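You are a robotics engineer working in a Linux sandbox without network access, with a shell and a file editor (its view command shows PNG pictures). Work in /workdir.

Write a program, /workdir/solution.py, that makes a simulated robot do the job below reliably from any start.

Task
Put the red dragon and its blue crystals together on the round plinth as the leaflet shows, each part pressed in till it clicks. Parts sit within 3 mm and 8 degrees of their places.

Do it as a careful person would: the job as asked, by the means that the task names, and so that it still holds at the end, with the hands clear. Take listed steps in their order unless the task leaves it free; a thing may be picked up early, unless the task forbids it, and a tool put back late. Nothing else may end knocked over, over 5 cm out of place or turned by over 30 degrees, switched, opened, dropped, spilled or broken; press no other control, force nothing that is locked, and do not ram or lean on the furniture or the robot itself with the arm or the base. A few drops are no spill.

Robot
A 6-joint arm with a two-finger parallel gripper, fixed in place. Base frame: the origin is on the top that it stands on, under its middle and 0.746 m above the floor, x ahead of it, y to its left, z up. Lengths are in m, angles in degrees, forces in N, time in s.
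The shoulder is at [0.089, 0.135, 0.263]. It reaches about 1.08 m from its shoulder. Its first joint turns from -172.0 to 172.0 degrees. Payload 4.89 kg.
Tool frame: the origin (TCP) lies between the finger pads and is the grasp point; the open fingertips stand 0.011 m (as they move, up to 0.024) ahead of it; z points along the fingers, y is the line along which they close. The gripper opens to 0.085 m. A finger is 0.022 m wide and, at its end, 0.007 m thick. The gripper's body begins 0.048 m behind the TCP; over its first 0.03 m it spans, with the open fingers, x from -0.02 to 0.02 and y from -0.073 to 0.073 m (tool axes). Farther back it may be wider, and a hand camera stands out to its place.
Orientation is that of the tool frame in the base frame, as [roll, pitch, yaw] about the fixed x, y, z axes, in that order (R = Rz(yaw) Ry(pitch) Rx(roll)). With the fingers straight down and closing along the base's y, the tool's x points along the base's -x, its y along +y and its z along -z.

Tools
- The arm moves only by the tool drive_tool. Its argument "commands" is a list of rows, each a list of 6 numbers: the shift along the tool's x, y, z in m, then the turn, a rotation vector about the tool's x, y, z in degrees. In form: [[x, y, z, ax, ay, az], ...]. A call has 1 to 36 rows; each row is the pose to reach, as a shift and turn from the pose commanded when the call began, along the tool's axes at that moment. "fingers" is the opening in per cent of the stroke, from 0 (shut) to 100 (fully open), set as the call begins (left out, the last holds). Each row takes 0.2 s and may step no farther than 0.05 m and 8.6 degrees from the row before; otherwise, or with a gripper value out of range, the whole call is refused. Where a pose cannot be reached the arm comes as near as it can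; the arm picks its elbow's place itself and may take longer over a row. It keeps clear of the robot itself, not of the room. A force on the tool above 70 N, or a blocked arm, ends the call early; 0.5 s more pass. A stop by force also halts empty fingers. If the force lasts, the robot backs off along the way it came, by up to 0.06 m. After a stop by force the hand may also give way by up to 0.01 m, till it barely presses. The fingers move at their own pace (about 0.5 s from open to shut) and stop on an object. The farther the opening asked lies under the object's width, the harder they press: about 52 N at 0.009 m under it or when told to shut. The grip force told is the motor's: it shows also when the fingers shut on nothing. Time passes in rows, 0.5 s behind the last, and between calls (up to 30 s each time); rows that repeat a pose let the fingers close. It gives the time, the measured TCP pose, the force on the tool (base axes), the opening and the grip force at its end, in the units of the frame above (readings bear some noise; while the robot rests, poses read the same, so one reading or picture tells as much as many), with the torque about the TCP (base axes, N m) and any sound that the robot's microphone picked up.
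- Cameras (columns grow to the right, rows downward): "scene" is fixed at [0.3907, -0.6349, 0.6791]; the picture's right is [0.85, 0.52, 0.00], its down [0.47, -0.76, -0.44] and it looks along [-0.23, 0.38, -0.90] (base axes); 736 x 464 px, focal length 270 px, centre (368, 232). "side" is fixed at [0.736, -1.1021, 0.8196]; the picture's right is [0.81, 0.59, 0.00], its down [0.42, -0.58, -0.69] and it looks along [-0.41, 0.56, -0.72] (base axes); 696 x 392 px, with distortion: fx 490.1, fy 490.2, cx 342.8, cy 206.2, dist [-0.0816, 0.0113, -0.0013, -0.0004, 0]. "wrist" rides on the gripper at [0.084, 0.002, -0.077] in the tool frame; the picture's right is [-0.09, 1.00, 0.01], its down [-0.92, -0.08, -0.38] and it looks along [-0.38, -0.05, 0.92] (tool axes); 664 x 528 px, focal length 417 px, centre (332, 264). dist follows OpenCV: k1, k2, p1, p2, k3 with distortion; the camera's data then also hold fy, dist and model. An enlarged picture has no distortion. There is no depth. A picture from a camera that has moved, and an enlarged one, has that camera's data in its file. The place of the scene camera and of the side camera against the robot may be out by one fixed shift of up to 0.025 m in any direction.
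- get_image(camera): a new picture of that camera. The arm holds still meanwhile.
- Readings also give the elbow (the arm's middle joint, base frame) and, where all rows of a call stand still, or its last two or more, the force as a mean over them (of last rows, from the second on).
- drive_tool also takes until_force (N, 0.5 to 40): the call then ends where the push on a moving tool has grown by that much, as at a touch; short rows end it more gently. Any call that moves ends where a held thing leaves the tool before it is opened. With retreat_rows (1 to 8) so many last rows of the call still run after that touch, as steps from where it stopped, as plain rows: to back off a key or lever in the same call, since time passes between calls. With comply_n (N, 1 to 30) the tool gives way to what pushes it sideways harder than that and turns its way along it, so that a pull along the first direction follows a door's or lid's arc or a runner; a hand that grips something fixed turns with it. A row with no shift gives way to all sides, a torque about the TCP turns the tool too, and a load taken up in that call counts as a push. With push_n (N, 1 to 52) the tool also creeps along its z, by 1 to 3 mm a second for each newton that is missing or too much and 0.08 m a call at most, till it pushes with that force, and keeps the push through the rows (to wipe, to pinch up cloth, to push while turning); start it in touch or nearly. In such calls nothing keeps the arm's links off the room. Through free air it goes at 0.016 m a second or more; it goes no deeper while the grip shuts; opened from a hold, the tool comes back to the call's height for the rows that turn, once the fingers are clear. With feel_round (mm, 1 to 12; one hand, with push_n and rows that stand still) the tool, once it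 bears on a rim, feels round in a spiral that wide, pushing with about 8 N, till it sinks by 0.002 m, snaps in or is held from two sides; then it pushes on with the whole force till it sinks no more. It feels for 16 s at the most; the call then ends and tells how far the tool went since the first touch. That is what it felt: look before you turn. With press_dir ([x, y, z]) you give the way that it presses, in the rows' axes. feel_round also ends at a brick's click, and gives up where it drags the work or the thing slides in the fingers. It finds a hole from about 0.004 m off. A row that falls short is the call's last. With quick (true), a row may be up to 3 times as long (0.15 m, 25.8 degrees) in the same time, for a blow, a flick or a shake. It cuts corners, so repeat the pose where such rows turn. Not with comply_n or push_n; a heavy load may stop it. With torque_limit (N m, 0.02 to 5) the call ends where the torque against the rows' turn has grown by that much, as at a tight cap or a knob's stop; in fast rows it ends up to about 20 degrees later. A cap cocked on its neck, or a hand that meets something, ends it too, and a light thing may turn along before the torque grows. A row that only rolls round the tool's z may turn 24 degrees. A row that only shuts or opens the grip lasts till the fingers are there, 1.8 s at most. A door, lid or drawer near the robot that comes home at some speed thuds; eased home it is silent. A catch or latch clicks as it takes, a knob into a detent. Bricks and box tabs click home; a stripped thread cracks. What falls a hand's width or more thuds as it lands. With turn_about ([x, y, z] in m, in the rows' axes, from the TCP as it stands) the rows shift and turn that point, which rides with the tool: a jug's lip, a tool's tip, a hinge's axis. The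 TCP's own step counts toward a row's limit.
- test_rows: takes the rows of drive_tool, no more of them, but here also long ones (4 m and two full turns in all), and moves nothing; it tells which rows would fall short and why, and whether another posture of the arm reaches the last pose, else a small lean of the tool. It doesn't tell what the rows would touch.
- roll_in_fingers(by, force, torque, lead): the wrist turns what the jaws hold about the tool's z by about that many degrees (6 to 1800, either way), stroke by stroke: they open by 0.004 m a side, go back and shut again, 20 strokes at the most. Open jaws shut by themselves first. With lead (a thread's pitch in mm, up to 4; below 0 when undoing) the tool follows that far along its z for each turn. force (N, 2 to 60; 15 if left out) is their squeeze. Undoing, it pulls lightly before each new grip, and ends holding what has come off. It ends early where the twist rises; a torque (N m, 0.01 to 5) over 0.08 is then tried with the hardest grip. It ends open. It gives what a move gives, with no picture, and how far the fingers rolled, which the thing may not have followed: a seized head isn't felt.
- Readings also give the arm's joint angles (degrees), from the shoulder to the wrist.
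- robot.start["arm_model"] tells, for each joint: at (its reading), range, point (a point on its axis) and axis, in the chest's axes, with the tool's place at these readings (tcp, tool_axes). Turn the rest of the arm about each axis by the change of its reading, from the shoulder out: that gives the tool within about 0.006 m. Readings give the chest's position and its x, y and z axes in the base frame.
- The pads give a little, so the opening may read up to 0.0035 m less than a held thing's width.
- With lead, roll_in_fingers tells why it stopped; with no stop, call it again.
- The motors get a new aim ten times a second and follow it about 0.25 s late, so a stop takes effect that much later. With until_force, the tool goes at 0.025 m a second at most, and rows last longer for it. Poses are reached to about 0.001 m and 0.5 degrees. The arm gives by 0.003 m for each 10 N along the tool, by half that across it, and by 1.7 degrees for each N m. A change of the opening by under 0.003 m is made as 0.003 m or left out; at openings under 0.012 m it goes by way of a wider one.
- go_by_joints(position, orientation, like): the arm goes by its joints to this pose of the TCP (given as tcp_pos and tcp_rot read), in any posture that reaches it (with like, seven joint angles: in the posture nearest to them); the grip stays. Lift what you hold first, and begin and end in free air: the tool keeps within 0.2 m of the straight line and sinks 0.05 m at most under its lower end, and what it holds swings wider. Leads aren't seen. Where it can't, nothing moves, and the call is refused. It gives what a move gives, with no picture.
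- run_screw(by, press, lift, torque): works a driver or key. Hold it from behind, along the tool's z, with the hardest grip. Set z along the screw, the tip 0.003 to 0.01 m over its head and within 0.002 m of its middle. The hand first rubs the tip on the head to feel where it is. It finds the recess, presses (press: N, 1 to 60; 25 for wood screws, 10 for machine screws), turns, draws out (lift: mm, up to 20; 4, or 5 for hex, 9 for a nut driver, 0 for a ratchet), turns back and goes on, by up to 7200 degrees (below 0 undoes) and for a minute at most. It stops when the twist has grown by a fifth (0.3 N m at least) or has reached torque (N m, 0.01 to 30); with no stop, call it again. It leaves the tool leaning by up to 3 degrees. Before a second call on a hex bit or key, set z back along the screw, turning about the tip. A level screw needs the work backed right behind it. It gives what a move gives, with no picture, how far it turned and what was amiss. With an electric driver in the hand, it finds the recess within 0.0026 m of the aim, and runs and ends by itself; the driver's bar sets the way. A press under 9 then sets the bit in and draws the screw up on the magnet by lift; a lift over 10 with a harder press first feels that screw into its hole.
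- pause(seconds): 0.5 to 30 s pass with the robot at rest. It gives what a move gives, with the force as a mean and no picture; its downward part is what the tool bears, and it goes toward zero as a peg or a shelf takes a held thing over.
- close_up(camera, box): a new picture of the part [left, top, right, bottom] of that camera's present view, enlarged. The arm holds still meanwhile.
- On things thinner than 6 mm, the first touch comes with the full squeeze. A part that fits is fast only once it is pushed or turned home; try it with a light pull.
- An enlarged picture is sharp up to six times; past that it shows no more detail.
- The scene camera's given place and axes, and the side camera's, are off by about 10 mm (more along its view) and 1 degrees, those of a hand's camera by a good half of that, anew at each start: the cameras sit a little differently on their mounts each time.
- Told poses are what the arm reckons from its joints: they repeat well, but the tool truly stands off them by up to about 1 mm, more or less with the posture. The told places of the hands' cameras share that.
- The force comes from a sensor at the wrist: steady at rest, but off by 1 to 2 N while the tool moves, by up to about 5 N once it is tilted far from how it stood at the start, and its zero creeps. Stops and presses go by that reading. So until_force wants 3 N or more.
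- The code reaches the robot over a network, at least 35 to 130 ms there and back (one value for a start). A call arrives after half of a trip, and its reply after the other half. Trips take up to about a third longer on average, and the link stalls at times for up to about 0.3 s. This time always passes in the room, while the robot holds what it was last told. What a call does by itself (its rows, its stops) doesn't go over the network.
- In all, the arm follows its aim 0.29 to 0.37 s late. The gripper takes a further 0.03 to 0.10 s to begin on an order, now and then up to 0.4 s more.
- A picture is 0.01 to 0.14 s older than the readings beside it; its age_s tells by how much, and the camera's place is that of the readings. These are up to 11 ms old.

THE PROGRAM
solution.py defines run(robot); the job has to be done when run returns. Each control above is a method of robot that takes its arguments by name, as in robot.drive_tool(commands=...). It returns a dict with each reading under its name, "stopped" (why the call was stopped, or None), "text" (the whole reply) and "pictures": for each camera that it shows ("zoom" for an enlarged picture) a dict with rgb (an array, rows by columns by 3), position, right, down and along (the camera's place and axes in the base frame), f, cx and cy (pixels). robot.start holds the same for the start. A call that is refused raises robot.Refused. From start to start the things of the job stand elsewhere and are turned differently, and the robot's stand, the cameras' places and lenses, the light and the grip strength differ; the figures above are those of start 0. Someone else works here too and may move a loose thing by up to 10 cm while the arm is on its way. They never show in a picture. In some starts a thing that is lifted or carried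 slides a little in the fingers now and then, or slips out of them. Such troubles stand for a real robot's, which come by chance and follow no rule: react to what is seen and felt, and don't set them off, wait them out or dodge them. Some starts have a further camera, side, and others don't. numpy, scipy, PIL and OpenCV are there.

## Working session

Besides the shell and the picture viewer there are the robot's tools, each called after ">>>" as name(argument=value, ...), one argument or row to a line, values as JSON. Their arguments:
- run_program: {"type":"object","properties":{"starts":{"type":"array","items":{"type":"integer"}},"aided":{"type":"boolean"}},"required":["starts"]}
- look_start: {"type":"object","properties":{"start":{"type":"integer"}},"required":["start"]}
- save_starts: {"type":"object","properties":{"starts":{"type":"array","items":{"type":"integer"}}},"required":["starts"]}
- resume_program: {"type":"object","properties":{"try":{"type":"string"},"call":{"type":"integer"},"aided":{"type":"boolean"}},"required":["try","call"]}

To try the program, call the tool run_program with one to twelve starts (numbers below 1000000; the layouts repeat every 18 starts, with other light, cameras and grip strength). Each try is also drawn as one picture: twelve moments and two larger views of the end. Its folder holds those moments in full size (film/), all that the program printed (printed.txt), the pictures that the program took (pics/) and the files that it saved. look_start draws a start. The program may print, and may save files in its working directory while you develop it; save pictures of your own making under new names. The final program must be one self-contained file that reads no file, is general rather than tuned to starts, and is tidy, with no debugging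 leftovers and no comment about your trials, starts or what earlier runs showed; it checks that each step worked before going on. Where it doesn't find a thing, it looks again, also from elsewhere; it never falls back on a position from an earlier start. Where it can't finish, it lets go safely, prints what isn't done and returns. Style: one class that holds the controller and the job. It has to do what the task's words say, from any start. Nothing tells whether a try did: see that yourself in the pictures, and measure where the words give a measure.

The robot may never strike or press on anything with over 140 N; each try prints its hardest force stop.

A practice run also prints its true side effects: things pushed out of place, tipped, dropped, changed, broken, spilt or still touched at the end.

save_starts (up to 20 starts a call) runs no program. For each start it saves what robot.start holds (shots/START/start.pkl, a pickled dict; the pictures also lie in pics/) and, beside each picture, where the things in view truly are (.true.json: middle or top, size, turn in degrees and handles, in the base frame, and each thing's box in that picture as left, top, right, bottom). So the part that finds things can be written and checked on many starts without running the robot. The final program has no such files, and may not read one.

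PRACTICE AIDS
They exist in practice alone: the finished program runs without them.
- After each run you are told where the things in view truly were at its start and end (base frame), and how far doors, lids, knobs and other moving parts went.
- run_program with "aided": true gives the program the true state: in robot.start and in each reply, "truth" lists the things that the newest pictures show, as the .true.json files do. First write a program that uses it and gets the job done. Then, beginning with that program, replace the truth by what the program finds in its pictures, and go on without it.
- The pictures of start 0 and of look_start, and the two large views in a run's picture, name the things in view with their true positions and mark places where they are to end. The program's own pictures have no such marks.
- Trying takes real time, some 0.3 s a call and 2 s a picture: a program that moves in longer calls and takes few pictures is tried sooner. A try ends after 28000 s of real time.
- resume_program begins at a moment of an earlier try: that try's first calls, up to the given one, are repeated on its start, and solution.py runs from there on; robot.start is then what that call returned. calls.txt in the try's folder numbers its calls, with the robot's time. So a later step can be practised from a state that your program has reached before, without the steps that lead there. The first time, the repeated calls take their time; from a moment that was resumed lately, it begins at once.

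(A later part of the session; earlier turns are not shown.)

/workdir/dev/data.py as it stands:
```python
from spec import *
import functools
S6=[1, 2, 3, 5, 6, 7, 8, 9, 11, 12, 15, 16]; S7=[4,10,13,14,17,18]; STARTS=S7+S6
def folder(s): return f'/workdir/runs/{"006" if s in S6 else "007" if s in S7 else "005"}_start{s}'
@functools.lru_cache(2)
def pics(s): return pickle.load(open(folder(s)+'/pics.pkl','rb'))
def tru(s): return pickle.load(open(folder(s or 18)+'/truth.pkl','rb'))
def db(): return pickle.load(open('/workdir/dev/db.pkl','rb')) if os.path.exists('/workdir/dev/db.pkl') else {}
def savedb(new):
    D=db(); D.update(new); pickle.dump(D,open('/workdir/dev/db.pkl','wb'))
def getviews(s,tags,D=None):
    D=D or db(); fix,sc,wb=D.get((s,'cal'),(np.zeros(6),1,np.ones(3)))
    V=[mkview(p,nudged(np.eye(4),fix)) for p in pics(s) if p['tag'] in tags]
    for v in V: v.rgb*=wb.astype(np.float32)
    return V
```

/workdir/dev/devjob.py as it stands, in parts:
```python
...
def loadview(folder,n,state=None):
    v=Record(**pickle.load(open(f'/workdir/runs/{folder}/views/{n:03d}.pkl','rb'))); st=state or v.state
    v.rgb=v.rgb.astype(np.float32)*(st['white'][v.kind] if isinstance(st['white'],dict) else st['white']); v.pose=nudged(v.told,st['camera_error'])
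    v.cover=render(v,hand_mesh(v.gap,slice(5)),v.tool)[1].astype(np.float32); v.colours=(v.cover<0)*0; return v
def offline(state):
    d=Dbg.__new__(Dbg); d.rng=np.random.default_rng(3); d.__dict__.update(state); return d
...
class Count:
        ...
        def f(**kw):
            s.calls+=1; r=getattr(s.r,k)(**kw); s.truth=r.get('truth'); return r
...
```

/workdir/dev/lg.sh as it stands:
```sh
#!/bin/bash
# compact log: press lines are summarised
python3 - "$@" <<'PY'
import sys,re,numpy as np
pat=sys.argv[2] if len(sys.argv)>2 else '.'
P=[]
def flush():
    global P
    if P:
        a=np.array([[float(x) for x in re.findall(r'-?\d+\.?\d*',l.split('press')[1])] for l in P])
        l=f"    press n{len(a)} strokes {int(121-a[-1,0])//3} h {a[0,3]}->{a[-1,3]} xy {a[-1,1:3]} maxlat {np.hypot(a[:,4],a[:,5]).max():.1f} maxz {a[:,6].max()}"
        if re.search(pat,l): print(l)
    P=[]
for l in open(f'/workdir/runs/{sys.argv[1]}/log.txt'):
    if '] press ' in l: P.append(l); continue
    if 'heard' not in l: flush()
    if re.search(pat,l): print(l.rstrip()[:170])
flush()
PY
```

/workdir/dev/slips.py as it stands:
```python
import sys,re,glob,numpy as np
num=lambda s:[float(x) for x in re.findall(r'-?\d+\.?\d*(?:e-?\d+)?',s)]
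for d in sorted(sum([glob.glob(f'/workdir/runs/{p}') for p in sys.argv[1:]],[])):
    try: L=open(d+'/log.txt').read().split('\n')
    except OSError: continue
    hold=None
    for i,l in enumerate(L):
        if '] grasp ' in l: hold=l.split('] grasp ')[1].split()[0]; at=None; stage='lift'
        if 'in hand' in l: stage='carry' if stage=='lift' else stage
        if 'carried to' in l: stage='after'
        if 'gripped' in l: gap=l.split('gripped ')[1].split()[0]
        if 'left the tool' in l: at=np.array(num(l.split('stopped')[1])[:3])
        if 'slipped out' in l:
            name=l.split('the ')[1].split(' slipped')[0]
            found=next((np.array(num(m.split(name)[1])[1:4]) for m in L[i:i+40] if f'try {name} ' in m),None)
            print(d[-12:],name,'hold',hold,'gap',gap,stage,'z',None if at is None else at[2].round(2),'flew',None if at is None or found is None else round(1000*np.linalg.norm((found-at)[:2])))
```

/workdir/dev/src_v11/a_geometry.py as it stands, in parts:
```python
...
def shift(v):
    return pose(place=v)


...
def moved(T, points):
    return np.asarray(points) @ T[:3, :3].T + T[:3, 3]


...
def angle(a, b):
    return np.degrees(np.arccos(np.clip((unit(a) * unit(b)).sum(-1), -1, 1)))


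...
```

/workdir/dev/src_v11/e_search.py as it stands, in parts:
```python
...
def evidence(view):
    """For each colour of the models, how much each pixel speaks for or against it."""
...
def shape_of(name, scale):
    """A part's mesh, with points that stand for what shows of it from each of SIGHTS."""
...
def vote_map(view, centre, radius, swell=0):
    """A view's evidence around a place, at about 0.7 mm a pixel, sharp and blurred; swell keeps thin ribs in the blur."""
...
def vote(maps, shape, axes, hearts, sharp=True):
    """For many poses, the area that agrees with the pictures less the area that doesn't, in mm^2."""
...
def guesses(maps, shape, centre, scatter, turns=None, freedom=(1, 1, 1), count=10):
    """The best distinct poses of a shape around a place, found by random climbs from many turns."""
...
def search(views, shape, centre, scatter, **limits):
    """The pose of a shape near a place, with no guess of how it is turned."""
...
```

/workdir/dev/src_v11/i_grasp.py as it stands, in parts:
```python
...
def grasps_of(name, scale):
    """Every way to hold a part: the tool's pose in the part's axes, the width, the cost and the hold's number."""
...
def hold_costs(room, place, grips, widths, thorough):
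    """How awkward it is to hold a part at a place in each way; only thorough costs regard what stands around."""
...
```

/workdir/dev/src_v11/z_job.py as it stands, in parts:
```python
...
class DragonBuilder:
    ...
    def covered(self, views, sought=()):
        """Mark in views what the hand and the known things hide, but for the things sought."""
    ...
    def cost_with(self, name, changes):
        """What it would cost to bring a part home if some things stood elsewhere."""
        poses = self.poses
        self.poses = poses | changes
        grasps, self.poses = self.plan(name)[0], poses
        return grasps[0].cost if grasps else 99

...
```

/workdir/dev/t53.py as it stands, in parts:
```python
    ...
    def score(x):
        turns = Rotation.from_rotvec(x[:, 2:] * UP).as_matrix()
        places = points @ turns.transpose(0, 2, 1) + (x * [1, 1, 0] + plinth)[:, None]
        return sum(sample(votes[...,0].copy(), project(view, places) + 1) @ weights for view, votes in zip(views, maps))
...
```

View /workdir/v/a.png

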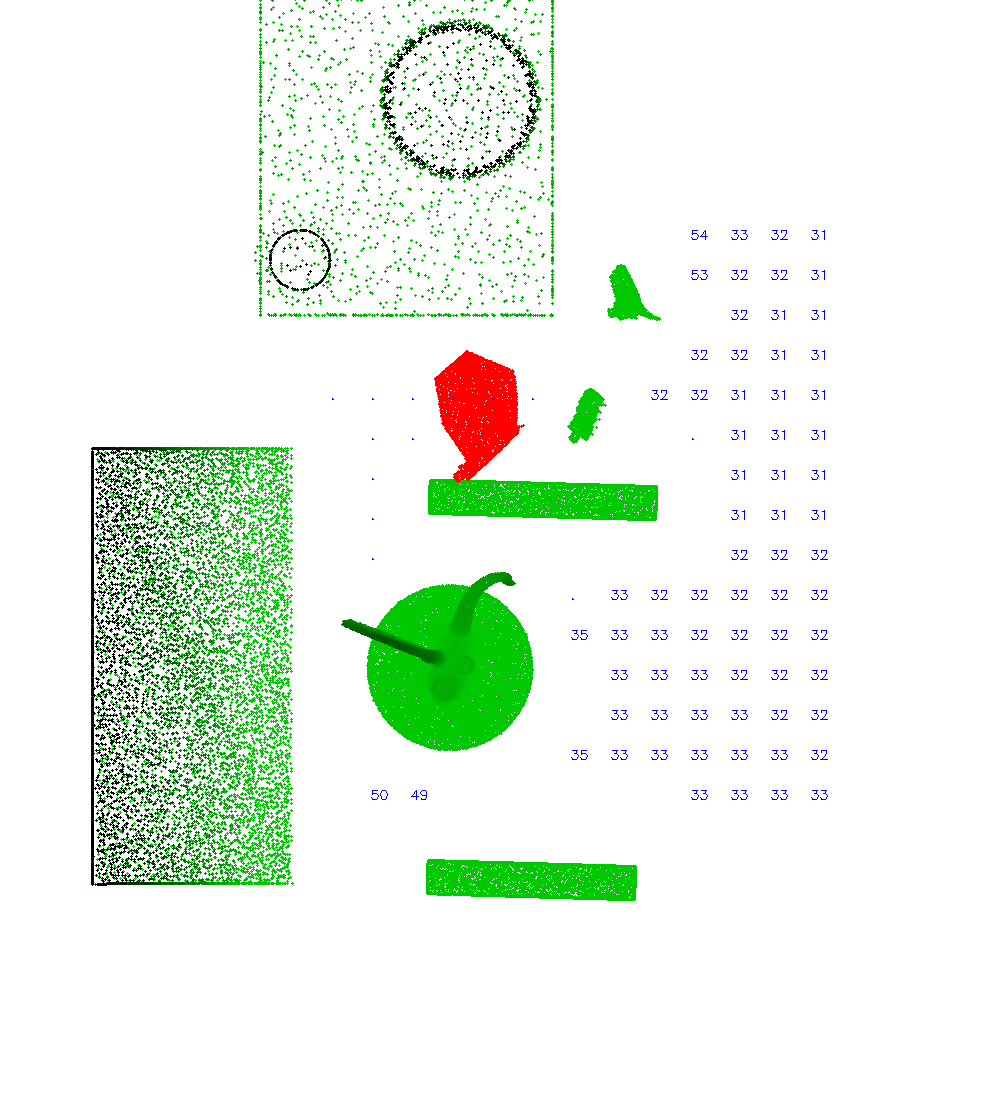

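```bash
cd /workdir/dev && cat > t64.py <<'EOF'
from devjob import *
import time
v=loadview('064_start328',93); d=offline(v.state); d.log=lambda *a:None
name='left wing'; T=d.poses[name]; sh=shape_of(name,d.scale); heart=moved(T,sh.heart)
g=grasps_of(name,d.scale)
del d.poses['neck'],d.poses['head']
room=d.room([name])
for x,y in [(-0.03,-0.3),(0.03,-0.3),(0.08,-0.3),(0.08,-0.29),(0.13,-0.3),(0.17,-0.3),(0.17,-0.28),(0.2,-0.27),(0.21,-0.3),(0.25,-0.3),(0.35,-0.3)]:
    w=np.array([x,y,heart[2]])-heart; P=shift(w)@T
    a=hold_costs(room,P,g.pose,g.width,False); b=hold_costs(room,P,g.pose,g.width,True)
    tl=angle((P@g.pose)[:,:3,2],-UP)
    print(x,y,'cheap',{h:(int(np.isfinite(a[g.hold==h]).sum()),int(np.isfinite(b[g.hold==h]).sum())) for h in np.unique(g.hold[np.isfinite(a)])}, np.unique(tl[np.isfinite(b)].round()), d.cost_with(name,{name:P}))
EOF
python3 t64.py; cat ../src/g_arm.py
```

```text
-0.03 -0.3 cheap {} [] 99
0.03 -0.3 cheap {} [] 99
0.08 -0.3 cheap {} [] 99
0.08 -0.29 cheap {} [] 99
0.13 -0.3 cheap {} [] 99
0.17 -0.3 cheap {np.int64(2): (2, 2), np.int64(3): (8, 4)} [17. 31.] 33.95810643113644
0.17 -0.28 cheap {np.int64(3): (2, 2)} [31.] 55.05785259615056
0.2 -0.27 cheap {np.int64(2): (2, 0), np.int64(3): (8, 4)} [31. 45.] 53.778079607971364
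0.21 -0.3 cheap {np.int64(2): (8, 8), np.int64(3): (14, 10)} [10. 17. 31.] 32.828467689984876
0.25 -0.3 cheap {np.int64(2): (9, 8), np.int64(3): (17, 16)} [10. 17. 31. 32. 45.] 32.363760418133346
0.35 -0.3 cheap {np.int64(2): (9, 8), np.int64(3): (19, 17)} [10. 17. 31. 32. 45. 46.] 31.860653010749324
# ---------------------------------------------------------------- the arm and the hand

SHOULDER = np.array([0.06, 0.0, 0.263])
UPPER_ARM, FOREARM, WRIST_ASIDE, WRIST_LINK, HAND = 0.425, 0.392, 0.134, 0.1, 0.2419


def joints_at(T):
    """Joint angles for tool poses, with the elbow up; NaN where the arm doesn't reach."""
    wrist = T[..., :3, 3] - HAND * T[..., :3, 2] - SHOULDER
    with np.errstate(invalid="ignore"):
        pan = np.arctan2(wrist[..., 1], wrist[..., 0]) - np.arcsin(WRIST_ASIDE / length(wrist[..., :2]))
        out = np.stack([np.cos(pan), np.sin(pan), 0 * pan], -1)
        aside = np.cross(UP, out)
        link = unit(np.cross(T[..., :3, 2], aside))
        wrist = wrist - WRIST_LINK * link
        far, high = (wrist * out).sum(-1), wrist[..., 2]
        elbow = np.arccos((far ** 2 + high ** 2 - UPPER_ARM ** 2 - FOREARM ** 2) / (2 * UPPER_ARM * FOREARM))
    lift = np.arctan2(far, high) - np.arctan2(FOREARM * np.sin(elbow), UPPER_ARM + FOREARM * np.cos(elbow))
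    return np.degrees(np.stack([
        pan, lift, elbow, lift + elbow + np.arctan2(link[..., 2], (link * out).sum(-1)),
        np.radians(angle(T[..., :3, 2], aside)),
        np.arctan2((link * T[..., :3, 1]).sum(-1), -(link * T[..., :3, 0]).sum(-1))], -1))


def joint_room(joints):
    """Degrees left before a joint ends or the arm meets itself or its stand's pole; negative beyond that."""
    pan, lift, elbow, pitch, swing, roll = np.moveaxis(joints, -1, 0)
    pole = (complex(*POLE) * MM - complex(*SHOULDER[:2])) * np.exp(-1j * np.radians(pan))
    bend = UPPER_ARM * np.sin(np.radians(lift))
    wrist = bend + FOREARM * np.sin(np.radians(lift + elbow))
    to_pole = np.min([abs(pole - bend) - 0.1, abs(pole - bend - 0.035) - 0.105, abs(pole - wrist + 0.04j) - 0.097,
                      abs(pole - np.clip(pole.real, bend, wrist)) - 0.087,
                      abs(pole - np.minimum(bend, 0) - WRIST_ASIDE * 1j) - 0.107], 0)
    return np.nan_to_num(np.min([
        np.degrees(to_pole / abs(pole)), pan + 135, 118 - pan, lift + 12, 100 - lift, elbow - 14, 157 - elbow,
        pitch + 20, 260 - pitch, swing - 24, 141 - swing, np.maximum(108 - swing, 103 - abs(pitch - 120)),
        171 - abs(roll)], 0), nan=-90)


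def arm_at(joints):
    """Tool poses for joint angles, and the corners of the arm from the shoulder to the flange."""
    pan, lift, elbow, pitch, swing, roll = np.radians(np.moveaxis(joints, -1, 0))[..., None]
    out = np.concatenate([np.cos(pan), np.sin(pan), 0 * pan], -1)
    aside = np.cross(UP, out)
    link = out * np.cos(pitch - lift - elbow) + UP * np.sin(pitch - lift - elbow)
    z = aside * np.cos(swing) + np.cross(aside, link) * np.sin(swing)
    y = link * np.sin(roll) - np.cross(z, link) * np.cos(roll)
    bend = SHOULDER + UPPER_ARM * (out * np.sin(lift) + UP * np.cos(lift))
    wrist = bend + FOREARM * (out * np.sin(lift + elbow) + UP * np.cos(lift + elbow))
    middle = wrist + WRIST_ASIDE * aside + WRIST_LINK * link
    T = np.zeros(pan.shape[:-1] + (4, 4)) + np.eye(4)
    T[..., :3, :] = np.stack([np.cross(y, z), y, z, middle + HAND * z], -1)
    return T, np.stack([SHOULDER + WRIST_ASIDE * aside, bend + WRIST_ASIDE * aside, bend, wrist,
                        wrist + WRIST_ASIDE * aside, middle, middle + 0.07 * z], -2)


def fingertip(gap):
    """How far the fingertips stand ahead of the TCP at an opening."""
    return np.sqrt(0.0575 ** 2 - (gap / 2 - 0.0057) ** 2) - 0.033


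def hand_solids(gap):
    """Pads, finger links, palm, camera and the box opposite it, with x as the line along which the fingers close."""
    x, z = gap / 2 / MM, fingertip(gap) / MM
    far = np.hypot(x - 5.1, z + 32.5)
    swing = np.arctan2(z + 32.5, x - 5.1) - np.arccos((far ** 2 + 31.8 ** 2 - 48 ** 2) / (2 * far * 31.8))
    knee = [30.6 + 31.8 * np.cos(swing), 0, -88 + 31.8 * np.sin(swing)]
    return [("block", BLACK, BOTH, [[x + 3.75, 0, z - 37.5, 3.75, 11], [x + 3.75, 0, z, 3.75, 11]]),
            ("block", BLACK, BOTH, [[x + 22, 0, z - 56, 8, 7.5], [x + 13, 0, z - 45, 12, 7.5],
                                    [x + 9, 0, z - 32, 5, 7.5], [x + 8, 0, z - 6, 3.5, 7.5]]),
            ("bar", BLACK, BOTH, [[13.2, 0, -77.5, 6, 19.5], [x * 1.08 + 7, 0, z - 40.5, 5.5, 19.5]]),
            ("bar", BLACK, BOTH, [knee + [8, 13.5], [x + 24.5, 0, z - 47, 6, 13.5]]),
            ("bar", BLACK, BOTH, [[30.6, 0, -83.5, 7, 7], knee + [7, 13]]),
            ("block", BLACK, ONE, [[0, 0, -100, 42, 30], [0, 0, -78, 40, 20], [0, 0, -63, 20, 16]]),
            ("disc", BLACK, ONE, [[0, 0, -190, 44], [0, 0, -140, 40], [0, 0, -90, 38]]),
            ("bar", BLACK, ONE, [[0, -101, -126, 16, 16], [0, -83, -80, 16, 16]]),
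            ("bar", BLACK, ONE, [[0, -35, -138, 10, 7], [0, -88, -108, 10, 7]]),
            ("block", BLACK, ONE, [[0, 46, -135, 22, 15], [0, 46, -88, 22, 15]])]


def hand_mesh(gap, pieces=slice(None)):
    mesh = mesh_of(hand_solids(gap)[pieces])
    mesh.points = moved(turn(90 * UP), mesh.points)
    return mesh
```

```bash
cd /workdir && dev/lg.sh 064_start338 | grep -v "inf False" | sed -n '/checkpoint left wing/,$p' | cut -c1-200; python3 dev/slips.py '064*'
```

```text
[770s p103] === checkpoint left wing call 528
[772s p104] plinth check 0.75 doubted []
[780s p106] locate left wing 0.82 [0. 0.071] up [-0.04 -0.01 1. ]
[780s p106] plan left wing 0.41 ['plinth'] () False
[786s p106] grasp 0 z [ 0.26 0. -0.97] tilt 13.0
[786s p107] pregrasp 0.96 [0.1 0.2 0.1]
[790s p107] gripped 12.9 12.21 [-1.4 -0.8 0.5]
[793s p107] SETBACK the left wing slipped out of the fingers
[793s p107] stopped [0.3124, -0.7401, 0.1167] [179.3, -14.1, 1.7] [-1.8, 1.5, 0.4] [-0.17, -0.25, -0.07] stopped in row 1: the held thing left the tool; the commanded pos
[797s p107] SETBACK the hand met something on its way
[799s p107] TRUE dragon wing [ 0.367 -0.739 0.062] -> [ 0.374 -0.771 0.009] 31.0 101
[809s p111] try left wing 0.35 [ 0.343 -0.792 0.016] 56 0.04 0.03
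[830s p115] try left wing 0.4 [ 0.341 -0.791 0.017] 92 0.04 0.03
[852s p119] try left wing 0.45 [ 0.34 -0.791 0.016] 102 0.04 0.03
[879s p123] try left wing 0.42 [ 0.34 -0.79 0.018] 80 0.04 0.03
[906s p127] try left wing 0.37 [ 0.34 -0.79 0.017] 91 0.04 0.03
[938s p131] try left wing 0.38 [ 0.34 -0.792 0.016] 41 0.04 0.03
[957s p133] SETBACK the left wing wasn't found
[976s p137] try left wing 0.36 [ 0.336 -0.788 0.016] 49 0.04 0.03
[997s p141] try left wing 0.4 [ 0.337 -0.788 0.015] 67 0.04 0.03
[1012s p143] try left wing 0.37 [ 0.34 -0.79 0.015] 74 0.04 0.03
[1035s p147] try left wing 0.4 [ 0.336 -0.788 0.015] 63 0.04 0.03
[1058s p151] try left wing 0.44 [ 0.335 -0.789 0.017] 48 0.04 0.03
[1084s p155] try left wing 0.37 [ 0.332 -0.785 0.017] 39 0.03 0.03
[1113s p159] try left wing 0.78 [ 0.341 -0.792 0.014] 31 0.04 0.03
[1126s p161] locate left wing 0.76 [0. 0.246] up [-0.27 0.94 -0.19]
[1126s p161] plan left wing 27.98 ['table', 'left rack', 'plinth'] () False
[1136s p161] grasp 8 z [ 0.85 -0.46 0.26] tilt 45.0
[1136s p162] pregrasp 0.84 [ 0.3 0.4 -0.5]
[1140s p162] gripped 11.5 12.21 [-3.6 0.9 4. ]
[1143s p163] in hand 0.82 [ 0.5 -0.3 -0.5] [-1.5 -0.3 -1.6] gap 11.5
[1156s p163] carried to table 24.43 up [-0.15 0.91 0.39] tilt 65.0
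[1158s p164] in hand 0.87 [ 0.5 0.7 -1. ] [ 1. -0.5 1.9] gap 11.5
    press n6 strokes 0 h 0.1->0.3 xy [0.9 1.5] maxlat 4.1 maxz 1.6
[1173s p164] TRUE dragon wing [ 0.21 -0.614 0.126] -> [ 0.257 -0.401 0.015] -179.0 67
[1173s p165] plinth check 0.76 doubted []
[1180s p167] locate left wing 0.81 [0.002 0.84 ] up [-0.16 0.91 0.39]
[1180s p167] plan left wing 13.87 ['left rack', 'plinth'] () False
[1187s p167] grasp 8 z [ 0.58 -0.41 -0.7 ] tilt 42.0
[1187s p168] pregrasp 0.91 [ 0.4 -0.6 0.8]
[1191s p168] gripped 13.2 12.21 [-1.3 -4.9 3.3]
[1193s p168] stopped [0.3105, -0.4032, 0.0559] [-137.8, 5.4, 130.4] [-2.3, -2.6, -1.4] [0.17, -0.2, -0.1] stopped in row 6: the held thing left the tool; the commanded po
[1195s p168] SETBACK the left wing slipped out of the fingers
[1200s p168] TRUE dragon wing [ 0.257 -0.401 0.015] -> [ 0.25 -0.408 0.014] -178.0 69
[1210s p172] try left wing 0.75 [ 0.279 -0.405 0.021] 86 0.05 0.06
[1221s p174] locate left wing 0.73 [0.001 0.092] up [-0.16 0.92 0.36]
[1221s p174] plan left wing 19.28 ['left rack', 'plinth'] () False
[1232s p174] grasp 8 z [ 0.58 -0.41 -0.7 ] tilt 44.0
[1232s p175] pregrasp 0.9 [ 0.1 -0.6 0.9]
[1236s p175] gripped 13.2 12.21 [-2.4 -4.7 3.3]
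[1238s p175] stopped [0.3045, -0.4075, 0.0537] [-136.3, 6.9, 131.7] [-2.6, -2.1, -1.3] [0.14, -0.25, -0.04] stopped in row 5: the held thing left the tool; the commanded 
[1239s p175] SETBACK the left wing slipped out of the fingers
[1244s p175] TRUE dragon wing [ 0.21 -0.614 0.126] -> [ 0.244 -0.419 0.012] -175.0 74
[1254s p179] try left wing 0.75 [ 0.273 -0.416 0.019] 98 0.05 0.06
[1263s p181] locate left wing 0.74 [0.001 0.195] up [-0.14 0.95 0.28]
[1263s p181] plan left wing 19.25 ['left rack', 'plinth'] () False
[1275s p181] grasp 8 z [ 0.58 -0.41 -0.7 ] tilt 48.0
[1275s p182] pregrasp 0.79 [-0. -0.4 0.8]
[1279s p182] gripped 11.2 12.21 [ 3. -5.5 0.6]
[1283s p183] in hand 0.76 [-0.6 0.8 0. ] [2.2 0.7 5.5] gap 11.2
[1287s p183] stopped [0.2364, -0.3951, 0.0855] [158.3, 29.1, -40.2] [-1.7, -1.7, -1.9] [0.23, -0.09, -0.2] stopped in row 2: the held thing left the tool; the commanded p
[1288s p183] SETBACK the left wing slipped out of the fingers
[1293s p183] TRUE dragon wing [ 0.244 -0.419 0.012] -> [ 0.167 -0.43 0.007] -156.0 71
[1307s p187] try left wing 0.77 [ 0.189 -0.411 0.015] 103 0.05 0.04
[1318s p189] locate left wing 0.76 [0.001 0.398] up [-0.28 0.9 0.33]
[1318s p189] plan left wing 19.8 ['left rack', 'plinth'] () False
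[1324s p189] grasp 7 z [ 0.6 -0.76 -0.26] tilt 21.0
[1324s p190] pregrasp 0.84 [ 0.6 -0.1 0.1]
[1328s p190] gripped 10.9 12.21 [-0.3 -1.2 2.8]
[1332s p191] in hand 0.82 [-0. 1. -0.3] [1.5 0.7 2.3] gap 10.9
[1342s p191] carried to left rack 12.05 up [0. 0. 1.] tilt 76.0
[1342s p191] stopped [0.2987, -0.3856, 0.0815] [148.7, -74.1, 162.5] [-1.7, -2.5, -2.4] [0.34, 0.11, -0.37] stopped in row 3: the held thing left the tool; the commanded 
[1342s p191] heard: thud [-1.7, -2.5, -2.4]
[1343s p191] SETBACK the left wing slipped out of the fingers
[1346s p191] TRUE dragon wing [ 0.21 -0.614 0.126] -> [ 0.16 -0.327 0.014] -52.0 83
[1357s p195] try left wing 0.78 [ 0.138 -0.304 0.013] 124 0.04 0.03
[1366s p197] locate left wing 0.78 [0.001 0.191] up [0.03 0.99 0.13]
[1384s p197] drag [0.03 0.017 0. ] touch 0.78 [-1.4 0.5 -0.9] tilt 25.0
[1389s p197] dragged [29.973 17.175 -1.415] [-3.5 -0.3 5. ]
[1393s p197] TRUE dragon wing [ 0.16 -0.327 0.014] -> [ 0.19 -0.306 0.012] -53.0 94
[1401s p200] locate left wing 0.74 [ 0.005 13.465] up [ 0.17 0.98 -0.06]
[1418s p200] drag [-0.035 0. 0. ] touch 0.42 [-1.3 -0.4 -1.2] tilt 25.0
[1423s p200] dragged [-33.477 -0.564 -3.875] [1.7 0.6 6.7]
[1427s p200] TRUE dragon wing [ 0.21 -0.614 0.126] -> [ 0.165 -0.3 0.009] -49.0 93
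[1433s p203] locate left wing 0.73 [0.008 5.579] up [ 0.1 0.99 -0.05]
[1451s p203] drag [-0.035 0. 0. ] touch 0.28 [-0.7 -0.3 -1. ] tilt 32.0
[1455s p203] dragged [-34.091 0.07 -9.52 ] [ 1.9 -0.8 4.8]
[1460s p203] TRUE dragon wing [ 0.165 -0.3 0.009] -> [ 0.146 -0.299 -0.001] -48.0 90
[1466s p206] locate left wing 0.77 [ 0.013 15.35 ] up [-0.16 0.99 0. ]
[1466s p206] plan left wing 39.49 ['table', 'left rack', 'plinth'] () False
[1483s p206] drag [0.078 0.045 0. ] touch 1.07 [-0.2 -0.1 3.2] tilt 32.0
[1487s p206] dragged [78.03 44.562 0.869] [-3.2 -2. 4.8]
[1492s p206] TRUE dragon wing [ 0.21 -0.614 0.126] -> [ 0.223 -0.255 -0.001] -52.0 90
[1498s p209] locate left wing 0.76 [0.004 4.315] up [-0.16 0.99 0. ]
[1498s p209] plan left wing 39.21 ['table', 'left rack', 'plinth'] () False
[1506s p209] grasp 2 z [ 0. -0.97 -0.26] tilt 17.0
[1506s p210] pregrasp 0.79 [-0.1 0.4 -0.6]
[1510s p210] gripped 15.7 15.02 [-3. 0.4 -1.3]
[1514s p211] in hand 0.88 [-1.2 -0.1 -0.2] [-0.3 1. 0.2] gap 15.7
[1514s p211] stopped [0.2129, -0.3185, 0.1562] [166.2, -9.4, 145.2] [-1.8, 1.1, -1.3] [-0.06, -0.26, -0.07] stopped in row 11: the held thing left the tool; the commanded
[1514s p211] heard: thud [-1.8, 1.1, -1.3]
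[1518s p211] SETBACK the left wing slipped out of the fingers
[1523s p211] TRUE dragon wing [ 0.223 -0.255 -0.001] -> [ 0.07 -0.241 0.047] -140.0 143
[1537s p215] try left wing 0.81 [ 0.091 -0.227 0.058] 153 0.05 0.11
[1548s p217] locate left wing 0.78 [0.001 0.582] up [-0.52 -0.28 -0.81]
[1548s p217] plan left wing 31.04 ['table', 'left rack', 'plinth'] () False
[1554s p217] grasp 2 z [-0. 0.97 0.26] tilt 61.0
[1554s p218] pregrasp 0.77 [-0.4 -0.1 0. ]
[1557s p218] SETBACK the fingers didn't get hold of the left wing
[1571s p221] locate left wing 0.74 [0.002 1.769] up [-0.52 -0.28 -0.81]
[1571s p221] plan left wing 33.19 ['table', 'left rack', 'plinth'] () False
[1582s p221] grasp 2 z [ 0. 0.97 -0.26] tilt 87.0
[1582s p221] TRUE dragon wing [ 0.21 -0.614 0.126] -> [ 0.065 -0.242 0.047] -135.0 143
[1582s p222] pregrasp 0.73 [-1. -0.3 0.4]
[1586s p222] gripped 15.7 15.02 [-2.3 -2.8 -3.3]
[1590s p223] in hand 0.87 [-0.3 0.6 -0.7] [0.7 1.4 1.2] gap 15.7
[1606s p223] carried to table 21.47 up [ 0.07 -0.93 0.35] tilt 8.0
[1608s p224] in hand 0.87 [-0. 0.2 -0.1] [-3.2 -1.7 1. ] gap 15.7
    press n5 strokes 0 h -0.6->-0.5 xy [-0.1  0.3] maxlat 3.5 maxz 1.2
[1623s p224] TRUE dragon wing [ 0.065 -0.242 0.047] -> [ 0.201 -0.334 0.017] -180.0 70
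[1631s p227] locate left wing 0.78 [0.003 4.419] up [ 0.02 -0.94 0.34]
[1631s p227] plan left wing 13.29 ['left rack', 'plinth'] () False
[1643s p227] grasp 12 z [ 0.39 0.6 -0.7 ] tilt 37.0
[1643s p228] pregrasp 0.9 [-0.1 0.2 0. ]
[1647s p228] gripped 13.2 12.21 [-0.2 5. 6.8]
[1647s p228] stopped [0.2521, -0.3286, 0.0336] [142.1, 9.8, -125.8] [-2.0, 0.5, -2.3] [0.16, -0.07, -0.09] out of reach, approached as far as the arm can: row 1 (row 1: t
[1652s p229] in hand 0.76 [-2. -2. -0.3] [-4. 4.4 1.5] gap 11.5
[1660s p229] carried to left rack 9.08 up [0. 0. 1.] tilt 51.0
[1662s p230] in hand 0.75 [-0.4 0.3 -0.5] [-0.1 1.1 -1.1] gap 11.5
[1662s p230] aim 1.0 [-0.1 -0.3 -0.1] 0.12
    press n25 strokes 12 h 15.0->14.0 xy [-1.5  3.8] maxlat 5.2 maxz 9.5
[1697s p231] in hand 0.82 [-0.9 -2. -0.9] [-4.4 2.2 -3.2] gap 11.2
[1704s p231] carried to plinth 12.54 up [0. 0. 1.] tilt 57.0
[1706s p232] in hand 0.82 [-0.2 0.5 -0.6] [-0. 0.1 -0.1] gap 11.2
[1706s p232] aim 0.67 [-0.2 -0.9 0.1] 0.17
    press n22 strokes 9 h 10.9->2.4 xy [-0.4 -1.5] maxlat 4.6 maxz 9.7
[1734s p233] in hand 0.85 [-0.5 0.1 -0.5] [-0.6 1.4 -0.8] gap 11.2
[1734s p233] in hole [-0.6 -1.5 1.9] [-0.3 1.3 -0.6]
Stopped: the fingers didn't get hold of the left wing. Not mounted: left wing, neck, head.
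064_start324 body hold 0 gap 42.9 carry z 0.12 flew 21
064_start328 left wing hold 0 gap 12.5 lift z 0.09 flew None
064_start338 crystal hold 3 gap 19.6 carry z 0.05 flew 83
064_start338 left wing hold 0 gap 12.9 lift z None flew None
064_start338 left wing hold 8 gap 13.2 lift z 0.06 flew 32
064_start338 left wing hold 8 gap 13.2 lift z 0.05 flew 33
064_start338 left wing hold 8 gap 11.2 carry z 0.09 flew 50
064_start338 left wing hold 7 gap 10.9 after z 0.08 flew 180
064_start338 left wing hold 2 gap 15.7 carry z 0.16 flew 152
```

```bash
cd /workdir && python3 dev/slips.py '05[34]*'; ls runs | cut -d_ -f1 | uniq -c | tr '\n' ' '; grep -n -B3 -A6 "^ *53[0-9]" runs/064_start338/calls.txt | cut -c1-260 | sed -n 1,30p; grep -n "left the tool" -B12 runs/064_start338/log.txt | sed -n 1,60p | cut -c1-200
```

```text
053_start313 body hold 2 gap 64.4 carry z 0.14 flew 65
053_start313 tail hold 7 gap 14.0 lift z 0.05 flew 25
053_start313 left wing hold 2 gap 14.8 carry z 0.06 flew 62
053_start313 neck hold 3 gap 20.4 lift z 0.05 flew 12
053_start313 neck hold 0 gap 18.4 carry z 0.16 flew 143
053_start315 body hold 0 gap 44.0 carry z 0.15 flew 52
053_start319 body hold 1 gap 13.9 carry z 0.16 flew 92
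053_start319 tail hold 27 gap 9.6 carry z None flew None
054_start324 crystal hold 3 gap 21.3 carry z 0.11 flew 80
054_start324 tail hold 27 gap 9.6 lift z None flew None
054_start324 right wing hold 0 gap 13.5 carry z 0.15 flew 87
054_start324 left wing hold 0 gap 13.5 lift z 0.09 flew 57
054_start324 neck hold 0 gap 19.5 carry z 0.1 flew 55
054_start328 crystal hold 3 gap 19.5 carry z 0.22 flew 144
054_start328 tail hold 27 gap 8.5 carry z 0.1 flew 134
054_start328 neck hold 3 gap 20.0 carry z 0.19 flew 59
      1 002       1 003       1 005      12 006       6 007       2 008       1 009       1 010       1 011       1 012       1 013       1 014       1 015       1 016      12 017       2 018       1 019       1 020       6 021       1 022       1 023       1 024       1 025       1 026       1 027       1 028       1 029      11 047       2 048      12 049      12 050      12 052      12 053      12 054      12 056      12 064 527-527 769.5 s drive_tool
528-528 769.5 s close_up
529-529 771.4 s drive_tool
530:530 772.3 s drive_tool
531:531 772.4 s get_image
532:532 774.1 s drive_tool
533:533 775.0 s drive_tool
534:534 775.1 s close_up
535:535 778.9 s drive_tool
536:536 779.8 s drive_tool
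537:537 779.9 s close_up
538:538 782.4 s drive_tool
539:539 785.1 s drive_tool
540-540 786.0 s drive_tool
541-541 786.1 s close_up
542-542 788.7 s drive_tool
543-543 790.1 s drive_tool
544-544 791.4 s drive_tool
545-545 793.3 s drive_tool
11-[117s p25] try tail 0.86 [ 0.398 -0.789 0.009] 86 0.05 0.03
12-[126s p27] try head 0.31 [ 0.073 -0.543 0.016] 163 0.03 0.05
13-[126s p27] try neck 0.87 [ 0.073 -0.543 0.016] 163 0.03 0.05
14-[140s p29] try head 0.87 [ 0.352 -0.609 0.012] 112 0.03 0.04
15-[148s p31] try crystal 0.9 [ 0.217 -0.236 0.01 ] 39 0.02 0.02
16-[148s p31] === checkpoint crystal call 96
17-[158s p34] locate crystal 0.97 [0. 0.174] up [ 1. -0. 0.01]
18-[158s p34] plan crystal 14.94 ['table', 'plinth'] () False
19-[169s p34] grasp 3 z [-0.71 0. -0.71] tilt 44.0
20-[169s p35] pregrasp 0.96 [-0.1 0. -0.4]
21-[173s p35] gripped 19.6 19.72 [ 0.2 1.1 -0.1]
22-[177s p36] in hand 0.94 [-0.2 0.1 -0.1] [ 0.3 -0.3 0.2] gap 19.6
23:[177s p36] stopped [0.2171, -0.2493, 0.0492] [-142.3, 1.6, 43.0] [0.6, 0.3, -0.8] [0.01, 0.13, 0.09] stopped in row 10: the held thing left the tool; the commanded pose is now the measured one
--
248-[766s p101] TRUE dragon wing [ 0.153 -0.808 0.062] -> [ 0.21 -0.614 0.126] 100.0 0
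249-[770s p103] locate right wing 0.83 [0.001 1.928] up [ 0.01 -0.01 1. ]
250-[770s p103] plinth after 0.74 [0.2 0.1 0. ]
251-[770s p103] SEATED right wing 4 [ 0.3 0.1 -0.3] [-0.4 -0.7 -1.7]
252-[770s p103] === checkpoint left wing call 528
253-[772s p104] plinth check 0.75 doubted []
254-[780s p106] locate left wing 0.82 [0. 0.071] up [-0.04 -0.01 1. ]
255-[780s p106] plan left wing 0.41 ['plinth'] () False
256-[786s p106] grasp 0 z [ 0.26 0. -0.97] tilt 13.0
257-[786s p107] pregrasp 0.96 [0.1 0.2 0.1]
258-[790s p107] gripped 12.9 12.21 [-1.4 -0.8 0.5]
259-[793s p107] SETBACK the left wing slipped out of the fingers
260:[793s p107] stopped [0.3124, -0.7401, 0.1167] [179.3, -14.1, 1.7] [-1.8, 1.5, 0.4] [-0.17, -0.25, -0.07] stopped in row 1: the held thing left the tool; the commanded pose is now the measured one
--
286-[1162s p164] press 121 [-0.2 1.5 0.1] [ 0.1 0.8 -0.2]
287-[1163s p164] press 121 [-0.2 1.5 0.1] [-0.1 3.8 1.6]
288-[1164s p164] press 121 [-0.3 1.5 0.1] [-0.2 4.1 1.4]
289-[1165s p164] press 121 [0.9 1.4 0.2] [ 0.2 1.1 -0.6]
290-[1166s p164] press 121 [0.9 1.5 0.3] [0.5 3.4 1.5]
291-[1173s p164] TRUE dragon wing [ 0.21 -0.614 0.126] -> [ 0.257 -0.401 0.015] -179.0 67
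292-[1173s p165] plinth check 0.76 doubted []
293-[1180s p167] locate left wing 0.81 [0.002 0.84 ] up [-0.16 0.91 0.39]
294-[1180s p167] plan left wing 13.87 ['left rack', 'plinth'] () False
295-[1187s p167] grasp 8 z [ 0.58 -0.41 -0.7 ] tilt 42.0
296-[1187s p168] pregrasp 0.91 [ 0.4 -0.6 0.8]
297-[1191s p168] gripped 13.2 12.21 [-1.3 -4.9 3.3]
298:[1193s p168] stopped [0.3105, -0.4032, 0.0559] [-137.8, 5.4, 130.4] [-2.3, -2.6, -1.4] [0.17, -0.2, -0.1] stopped in row 6: the held thing left the tool; the commanded pose is now the measured one
299-[1195s p168] SETBACK the left wing slipped out of the fingers
300-[1200s p168] TRUE dragon wing [ 0.257 -0.401 0.015] -> [ 0.25 -0.408 0.014] -178.0 69
301-[1210s p172] try left wing 0.75 [ 0.279 -0.405 0.021] 86 0.05 0.06
302-[1221s p174] locate left wing 0.73 [0.001 0.092] up [-0.16 0.92 0.36]
303-[1221s p174] plan left wing 19.28 ['left rack', 'plinth'] () False
304-[1232s p174] grasp 8 z [ 0.58 -0.41 -0.7 ] tilt 44.0
305-[1232s p175] pregrasp 0.9 [ 0.1 -0.6 0.9]
306-[1236s p175] gripped 13.2 12.21 [-2.4 -4.7 3.3]
307:[1238s p175] stopped [0.3045, -0.4075, 0.0537] [-136.3, 6.9, 131.7] [-2.6, -2.1, -1.3] [0.14, -0.25, -0.04] stopped in row 5: the held thing left the tool; the commanded pose is now the measured o
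308-[1239s p175] SETBACK the left wing slipped out of the fingers
309-[1244s p175] TRUE dragon wing [ 0.21 -0.614 0.126] -> [ 0.244 -0.419 0.012] -175.0 74
310-[1254s p179] try left wing 0.75 [ 0.273 -0.416 0.019] 98 0.05 0.06
311-[1263s p181] locate left wing 0.74 [0.001 0.195] up [-0.14 0.95 0.28]
312-[1263s p181] plan left wing 19.25 ['left rack', 'plinth'] () False
313-[1275s p181] grasp 8 z [ 0.58 -0.41 -0.7 ] tilt 48.0
314-[1275s p182] pregrasp 0.79 [-0. -0.4 0.8]
315-[1279s p182] gripped 11.2 12.21 [ 3. -5.5 0.6]
316-[1283s p183] in hand 0.76 [-0.6 0.8 0. ] [2.2 0.7 5.5] gap 11.2
317:[1287s p183] stopped [0.2364, -0.3951, 0.0855] [158.3, 29.1, -40.2] [-1.7, -1.7, -1.9] [0.23, -0.09, -0.2] stopped in row 2: the held thing left the tool; the commanded pose is now the measured on
```

```bash
cd /workdir && cat src/e_search.py && cd dev && cat t15.py && python3 t15.py 064_start338 0.8 110 111 114 115 118 119
```

```text
# ---------------------------------------------------------------- finding a part by its colours

SIGHTS = directions(240)


def soft(x):
    return np.clip(0.5 + 0.5 * x, 0, 1)


def evidence(view):
    """For each colour of the models, how much each pixel speaks for or against it."""
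    rgb = cv2.GaussianBlur(view.rgb, (0, 0), 0.7)
    warm, yellow = redness(rgb), np.log((rgb[..., 1] + 10) / (rgb[..., 2] + 10))
    red, tint = warm - 0.25 * yellow, np.hypot(warm, yellow)
    red = soft((red - np.clip(np.percentile(red[::4, ::4], 40), 0.15, 0.4) - 0.3) / 0.1)
    warm = soft((warm - np.clip(np.median(warm[::4, ::4]), 0.1, 0.45) - 0.2) / 0.08)
    blue = soft((blueness(rgb) - 0.35) / 0.12)
    pale = soft((0.7 * np.clip(np.median(tint[::4, ::4]), 0.3, 0.6) - tint) / 0.08)
    pale *= soft((rgb[..., 1] - 60) / 20) * (1 - blue)
    votes = np.zeros((VAGUE + 1,) + red.shape, np.float32)
    votes[RED], votes[BLUE], votes[SKIN] = 2 * red - 1, 2 * blue - 1, warm - 0.5
    votes[GREY] = votes[IVORY] = 0.4 * pale - 0.2 - 0.8 * (red + blue)
    votes[YELLOW] = 0.2 - 0.8 * red - 0.5 * pale
    return votes


@cache
def shape_of(name, scale):
    """A part's mesh, with points that stand for what shows of it from each of SIGHTS."""
    mesh = mesh_of(SOLIDS[name], scale)
    middle = (mesh.points.min(0) + mesh.points.max(0)) / 2
    radius = length(mesh.points - middle).max()
    points, colours, areas = [], [], []
    for sight in SIGHTS:
        right = unit(np.cross(sight, UP))
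        view = Record(pose=pose(np.c_[right, np.cross(sight, right), sight], middle - 0.3 * sight),
                      f=31 * 0.3 / radius, centre=np.array([32, 32]), rgb=np.empty((65, 65)))
        shown, near = render(view, mesh, np.eye(4))
        at = np.argwhere(shown >= 0)
        areas.append(len(at) * (radius / 31) ** 2)
        at = at[np.sort(np.arange(160) * 0.618034 % 1 * len(at)).astype(int)]
        points.append(view.pose[:3, 3] + rays(view, at[:, ::-1]) / near[tuple(at.T)][:, None])
        colours.append(mesh.colours[mesh.patches[shown[tuple(at.T)]]])
    points, colours = np.array(points), np.array(colours)
    heart = points[np.isin(colours, (RED, BLUE, SKIN))].mean(0)
    return Record(mesh=mesh, middle=middle, radius=radius, heart=heart, points=(points - heart).astype(np.float32),
                  colours=colours, areas=np.array(areas))


def vote_map(view, centre, radius, swell=0):
    """A view's evidence around a place, at about 0.7 mm a pixel, sharp and blurred; swell keeps thin ribs in the blur."""
    seen = moved(inverse(view.pose), centre)
    votes = evidence(view)
    votes *= (view.cover * seen[2] < 1) & ((votes < 0) | ~np.isin(view.colours, PAINTS + (WOOD,)))
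    gain = min(1.0, max(seen[2], 0.05) / view.f / (0.7 * MM))
    sharp = np.pad([cv2.resize(v, None, fx=gain, fy=gain, interpolation=cv2.INTER_AREA) for v in votes],
                   ((0, 0), (1, 1), (1, 1)))
    blur = 0.08 * radius * view.f * gain / max(seen[2], 0.05)
    swollen = [cv2.dilate(v[1:-1, 1:-1], np.ones((int(swell * blur) | 1,) * 2)) for v in sharp]
    blurred = np.pad([cv2.GaussianBlur(v, (0, 0), blur) for v in swollen], ((0, 0), (1, 1), (1, 1)))
    return Record(pose=view.pose, f=view.f * gain, centre=(view.centre + 0.5) * gain + 0.5, depth=seen[2],
                  votes=(blurred, sharp))


def vote(maps, shape, axes, hearts, sharp=True):
    """For many poses, the area that agrees with the pictures less the area that doesn't, in mm^2."""
    total = 0
    for view in maps:
        turned = (view.pose[:3, :3].T @ axes).astype(np.float32)
        seen = moved(inverse(view.pose), hearts).astype(np.float32)
        sight = (np.einsum("nij,ni->nj", turned, seen) @ SIGHTS.T).argmax(1)
        pixels = to_pixels(view, shape.points[sight] @ turned.transpose(0, 2, 1) + seen[:, None])
        votes = view.votes[sharp]
        u, v = (np.clip(pixels[..., k] + 0.5, 0, votes.shape[2 - k] - 1).astype(int) for k in (0, 1))
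        total = total + votes[shape.colours[sight], v, u].mean(1) * shape.areas[sight] * (view.depth / seen[:, 2]) ** 2
    return total / len(maps) / MM ** 2


def guesses(maps, shape, centre, scatter, turns=None, freedom=(1, 1, 1), count=10):
    """The best distinct poses of a shape around a place, found by random climbs from many turns."""
    rng = np.random.default_rng(1)
    turns = Rotation.random(1200, rng) if turns is None else turns
    hearts = centre + rng.normal(size=(len(turns), 3)) * scatter
    for keep, rounds, stride, sharp in ((1200, 7, 1.0, False), (300, 25, 0.6, False), (80, 50, 0.25, True)):
        score = vote(maps, shape, turns.as_matrix(), hearts, sharp)
        best = np.argsort(-score)[:keep]
        turns, hearts, score = turns[best], hearts[best], score[best]
        for _ in range(rounds):
            step = rng.normal(size=(2, len(score), 3)) * rng.random((2, len(score), 1)) * stride
            tried = Rotation.from_rotvec(step[0] * freedom * 0.3) * turns, hearts + step[1] * 0.15 * shape.radius
            new = vote(maps, shape, tried[0].as_matrix(), tried[1], sharp)
            new[length(tried[1] - centre) > 3 * scatter + 0.4 * shape.radius] = -np.inf
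            better = (new > score)[:, None]
            turns = Rotation.from_quat(np.where(better, tried[0].as_quat(), turns.as_quat()))
            hearts, score = np.where(better, tried[1], hearts), np.maximum(new, score)
    found = []
    for k in np.argsort(-score):
        T = pose(turns[k].as_matrix(), hearts[k]) @ shift(-shape.heart)
        if len(found) < count and all(apart(T, other.pose)[1] > 20 for other in found):
            found.append(Record(pose=T, score=score[k]))
    return found


def best_of(fits):
    return max(fits, key=lambda fit: fit.share)


def search(views, shape, centre, scatter, **limits):
    """The pose of a shape near a place, with no guess of how it is turned."""
    best = Record(share=-1)
    for swell in (1, 2, 0) if SKIN in shape.colours else (0, 1):
        maps = [vote_map(view, centre, shape.radius, swell) for view in views]
        for guess in guesses(maps, shape, centre, scatter, **limits):
            best = best_of([best, refine(views, shape, guess.pose, np.geomspace(0.1 * shape.radius / MM, 0.5, 8))])
            if best.share > 0.8:
                break
        if best.share > 0.7:
            break
    return best
from devjob import *
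# usage: folder scale n n ...   (n negative: no overlay)
f=sys.argv[1]; ims=[]
for n in map(int,sys.argv[3:]):
    v=loadview(f,abs(n)); d=offline(v.state)
    things={k:T for k,T in d.poses.items() if k!='stand'}
    if d.held: things[d.held.name]=v.tool@inverse(d.held.grip)
    if n>0 and things: ims.append(overlay(v,[(joined([d.model(k).mesh for k in things],list(things.values())),np.eye(4))]))
    else: ims.append(v.rgb.clip(0,255).astype(np.uint8))
mont(ims,min(len(ims),3 if len(ims)!=4 else 2),'/workdir/v/a.png',float(sys.argv[2]))
```

View /workdir/v/a.png

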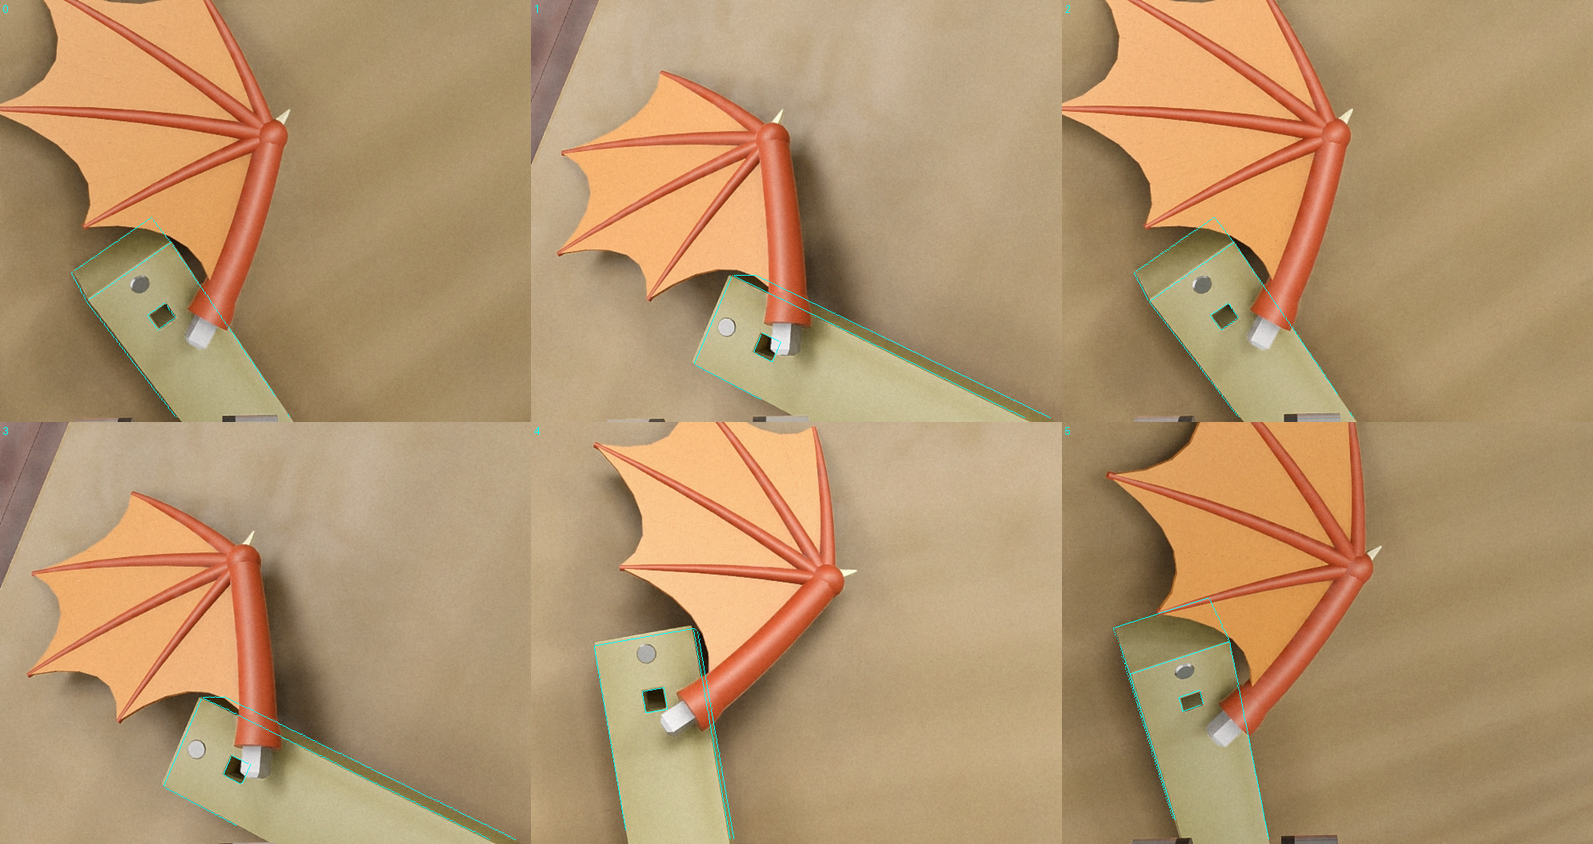

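```bash
cd /workdir/dev && cat > t65.py <<'EOF'
from devjob import *
import time
C={111:[0.343,-0.792,0.016],115:[0.341,-0.791,0.017],119:[0.34,-0.791,0.016],123:[0.34,-0.79,0.018],127:[0.34,-0.79,0.017],131:[0.34,-0.792,0.016],137:[0.336,-0.788,0.016],141:[0.337,-0.788,0.015],155:[0.332,-0.785,0.017]}
d2=offline(loadview('064_start338',162).state); sh=shape_of('left wing',d2.scale); TT=d2.poses['left wing']; print(moved(TT,sh.heart),sh.radius)
for n,c in C.items():
    V=[loadview('064_start338',k) for k in (n-1,n)]; d=offline(V[1].state); d.covered(V); c=np.array(c)
    out=[]
    for sc in (0.008,0.015,0.025):
        t=time.time(); f=search(V,sh,c,sc); out.append((sc,round(f.share,2),round(time.time()-t)))
    maps=[vote_map(v,c,sh.radius,1) for v in V]
    g=guesses(maps,sh,c,0.015)
    print(n,out,'true vote',vote(maps,sh,TT[None,:3,:3],moved(TT,sh.heart)[None]).round(),vote(maps,sh,TT[None,:3,:3],moved(TT,sh.heart)[None],False).round(),'best',g[0].score.round(),flush=True)
    if n==119:
        ev=[evidence(v) for v in V]
        cv2.imwrite('/workdir/v/a.png',np.vstack([np.hstack([(e[k]*127+128).clip(0,255) for k in (RED,SKIN)]) for e in ev]).astype(np.uint8))
EOF
python3 t65.py
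```

```text
[ 0.369  -0.778   0.0121] 0.07358873517349991
111 [(0.008, np.float64(0.36), 5), (0.015, np.float64(0.35), 5), (0.025, np.float64(0.36), 4)] true vote [-729.] [1217.] best 24.0
115 [(0.008, np.float64(0.38), 5), (0.015, np.float64(0.37), 5), (0.025, np.float64(0.39), 4)] true vote [-723.] [1214.] best 34.0
119 [(0.008, np.float64(0.42), 5), (0.015, np.float64(0.45), 4), (0.025, np.float64(0.41), 4)] true vote [-422.] [1376.] best 237.0
123 [(0.008, np.float64(0.36), 5), (0.015, np.float64(0.38), 5), (0.025, np.float64(0.44), 4)] true vote [-413.] [1090.] best 19.0
127 [(0.008, np.float64(0.38), 5), (0.015, np.float64(0.36), 5), (0.025, np.float64(0.4), 5)] true vote [-477.] [1135.] best 35.0
131 [(0.008, np.float64(0.37), 5), (0.015, np.float64(0.37), 5), (0.025, np.float64(0.4), 5)] true vote [-534.] [1120.] best 136.0
137 [(0.008, np.float64(0.36), 5), (0.015, np.float64(0.4), 5), (0.025, np.float64(0.4), 5)] true vote [-468.] [1125.] best 105.0
141 [(0.008, np.float64(0.39), 5), (0.015, np.float64(0.38), 5), (0.025, np.float64(0.4), 5)] true vote [-368.] [1172.] best 209.0
155 [(0.008, np.float64(0.38), 5), (0.015, np.float64(0.4), 5), (0.025, np.float64(0.37), 5)] true vote [-490.] [1145.] best 208.0
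```

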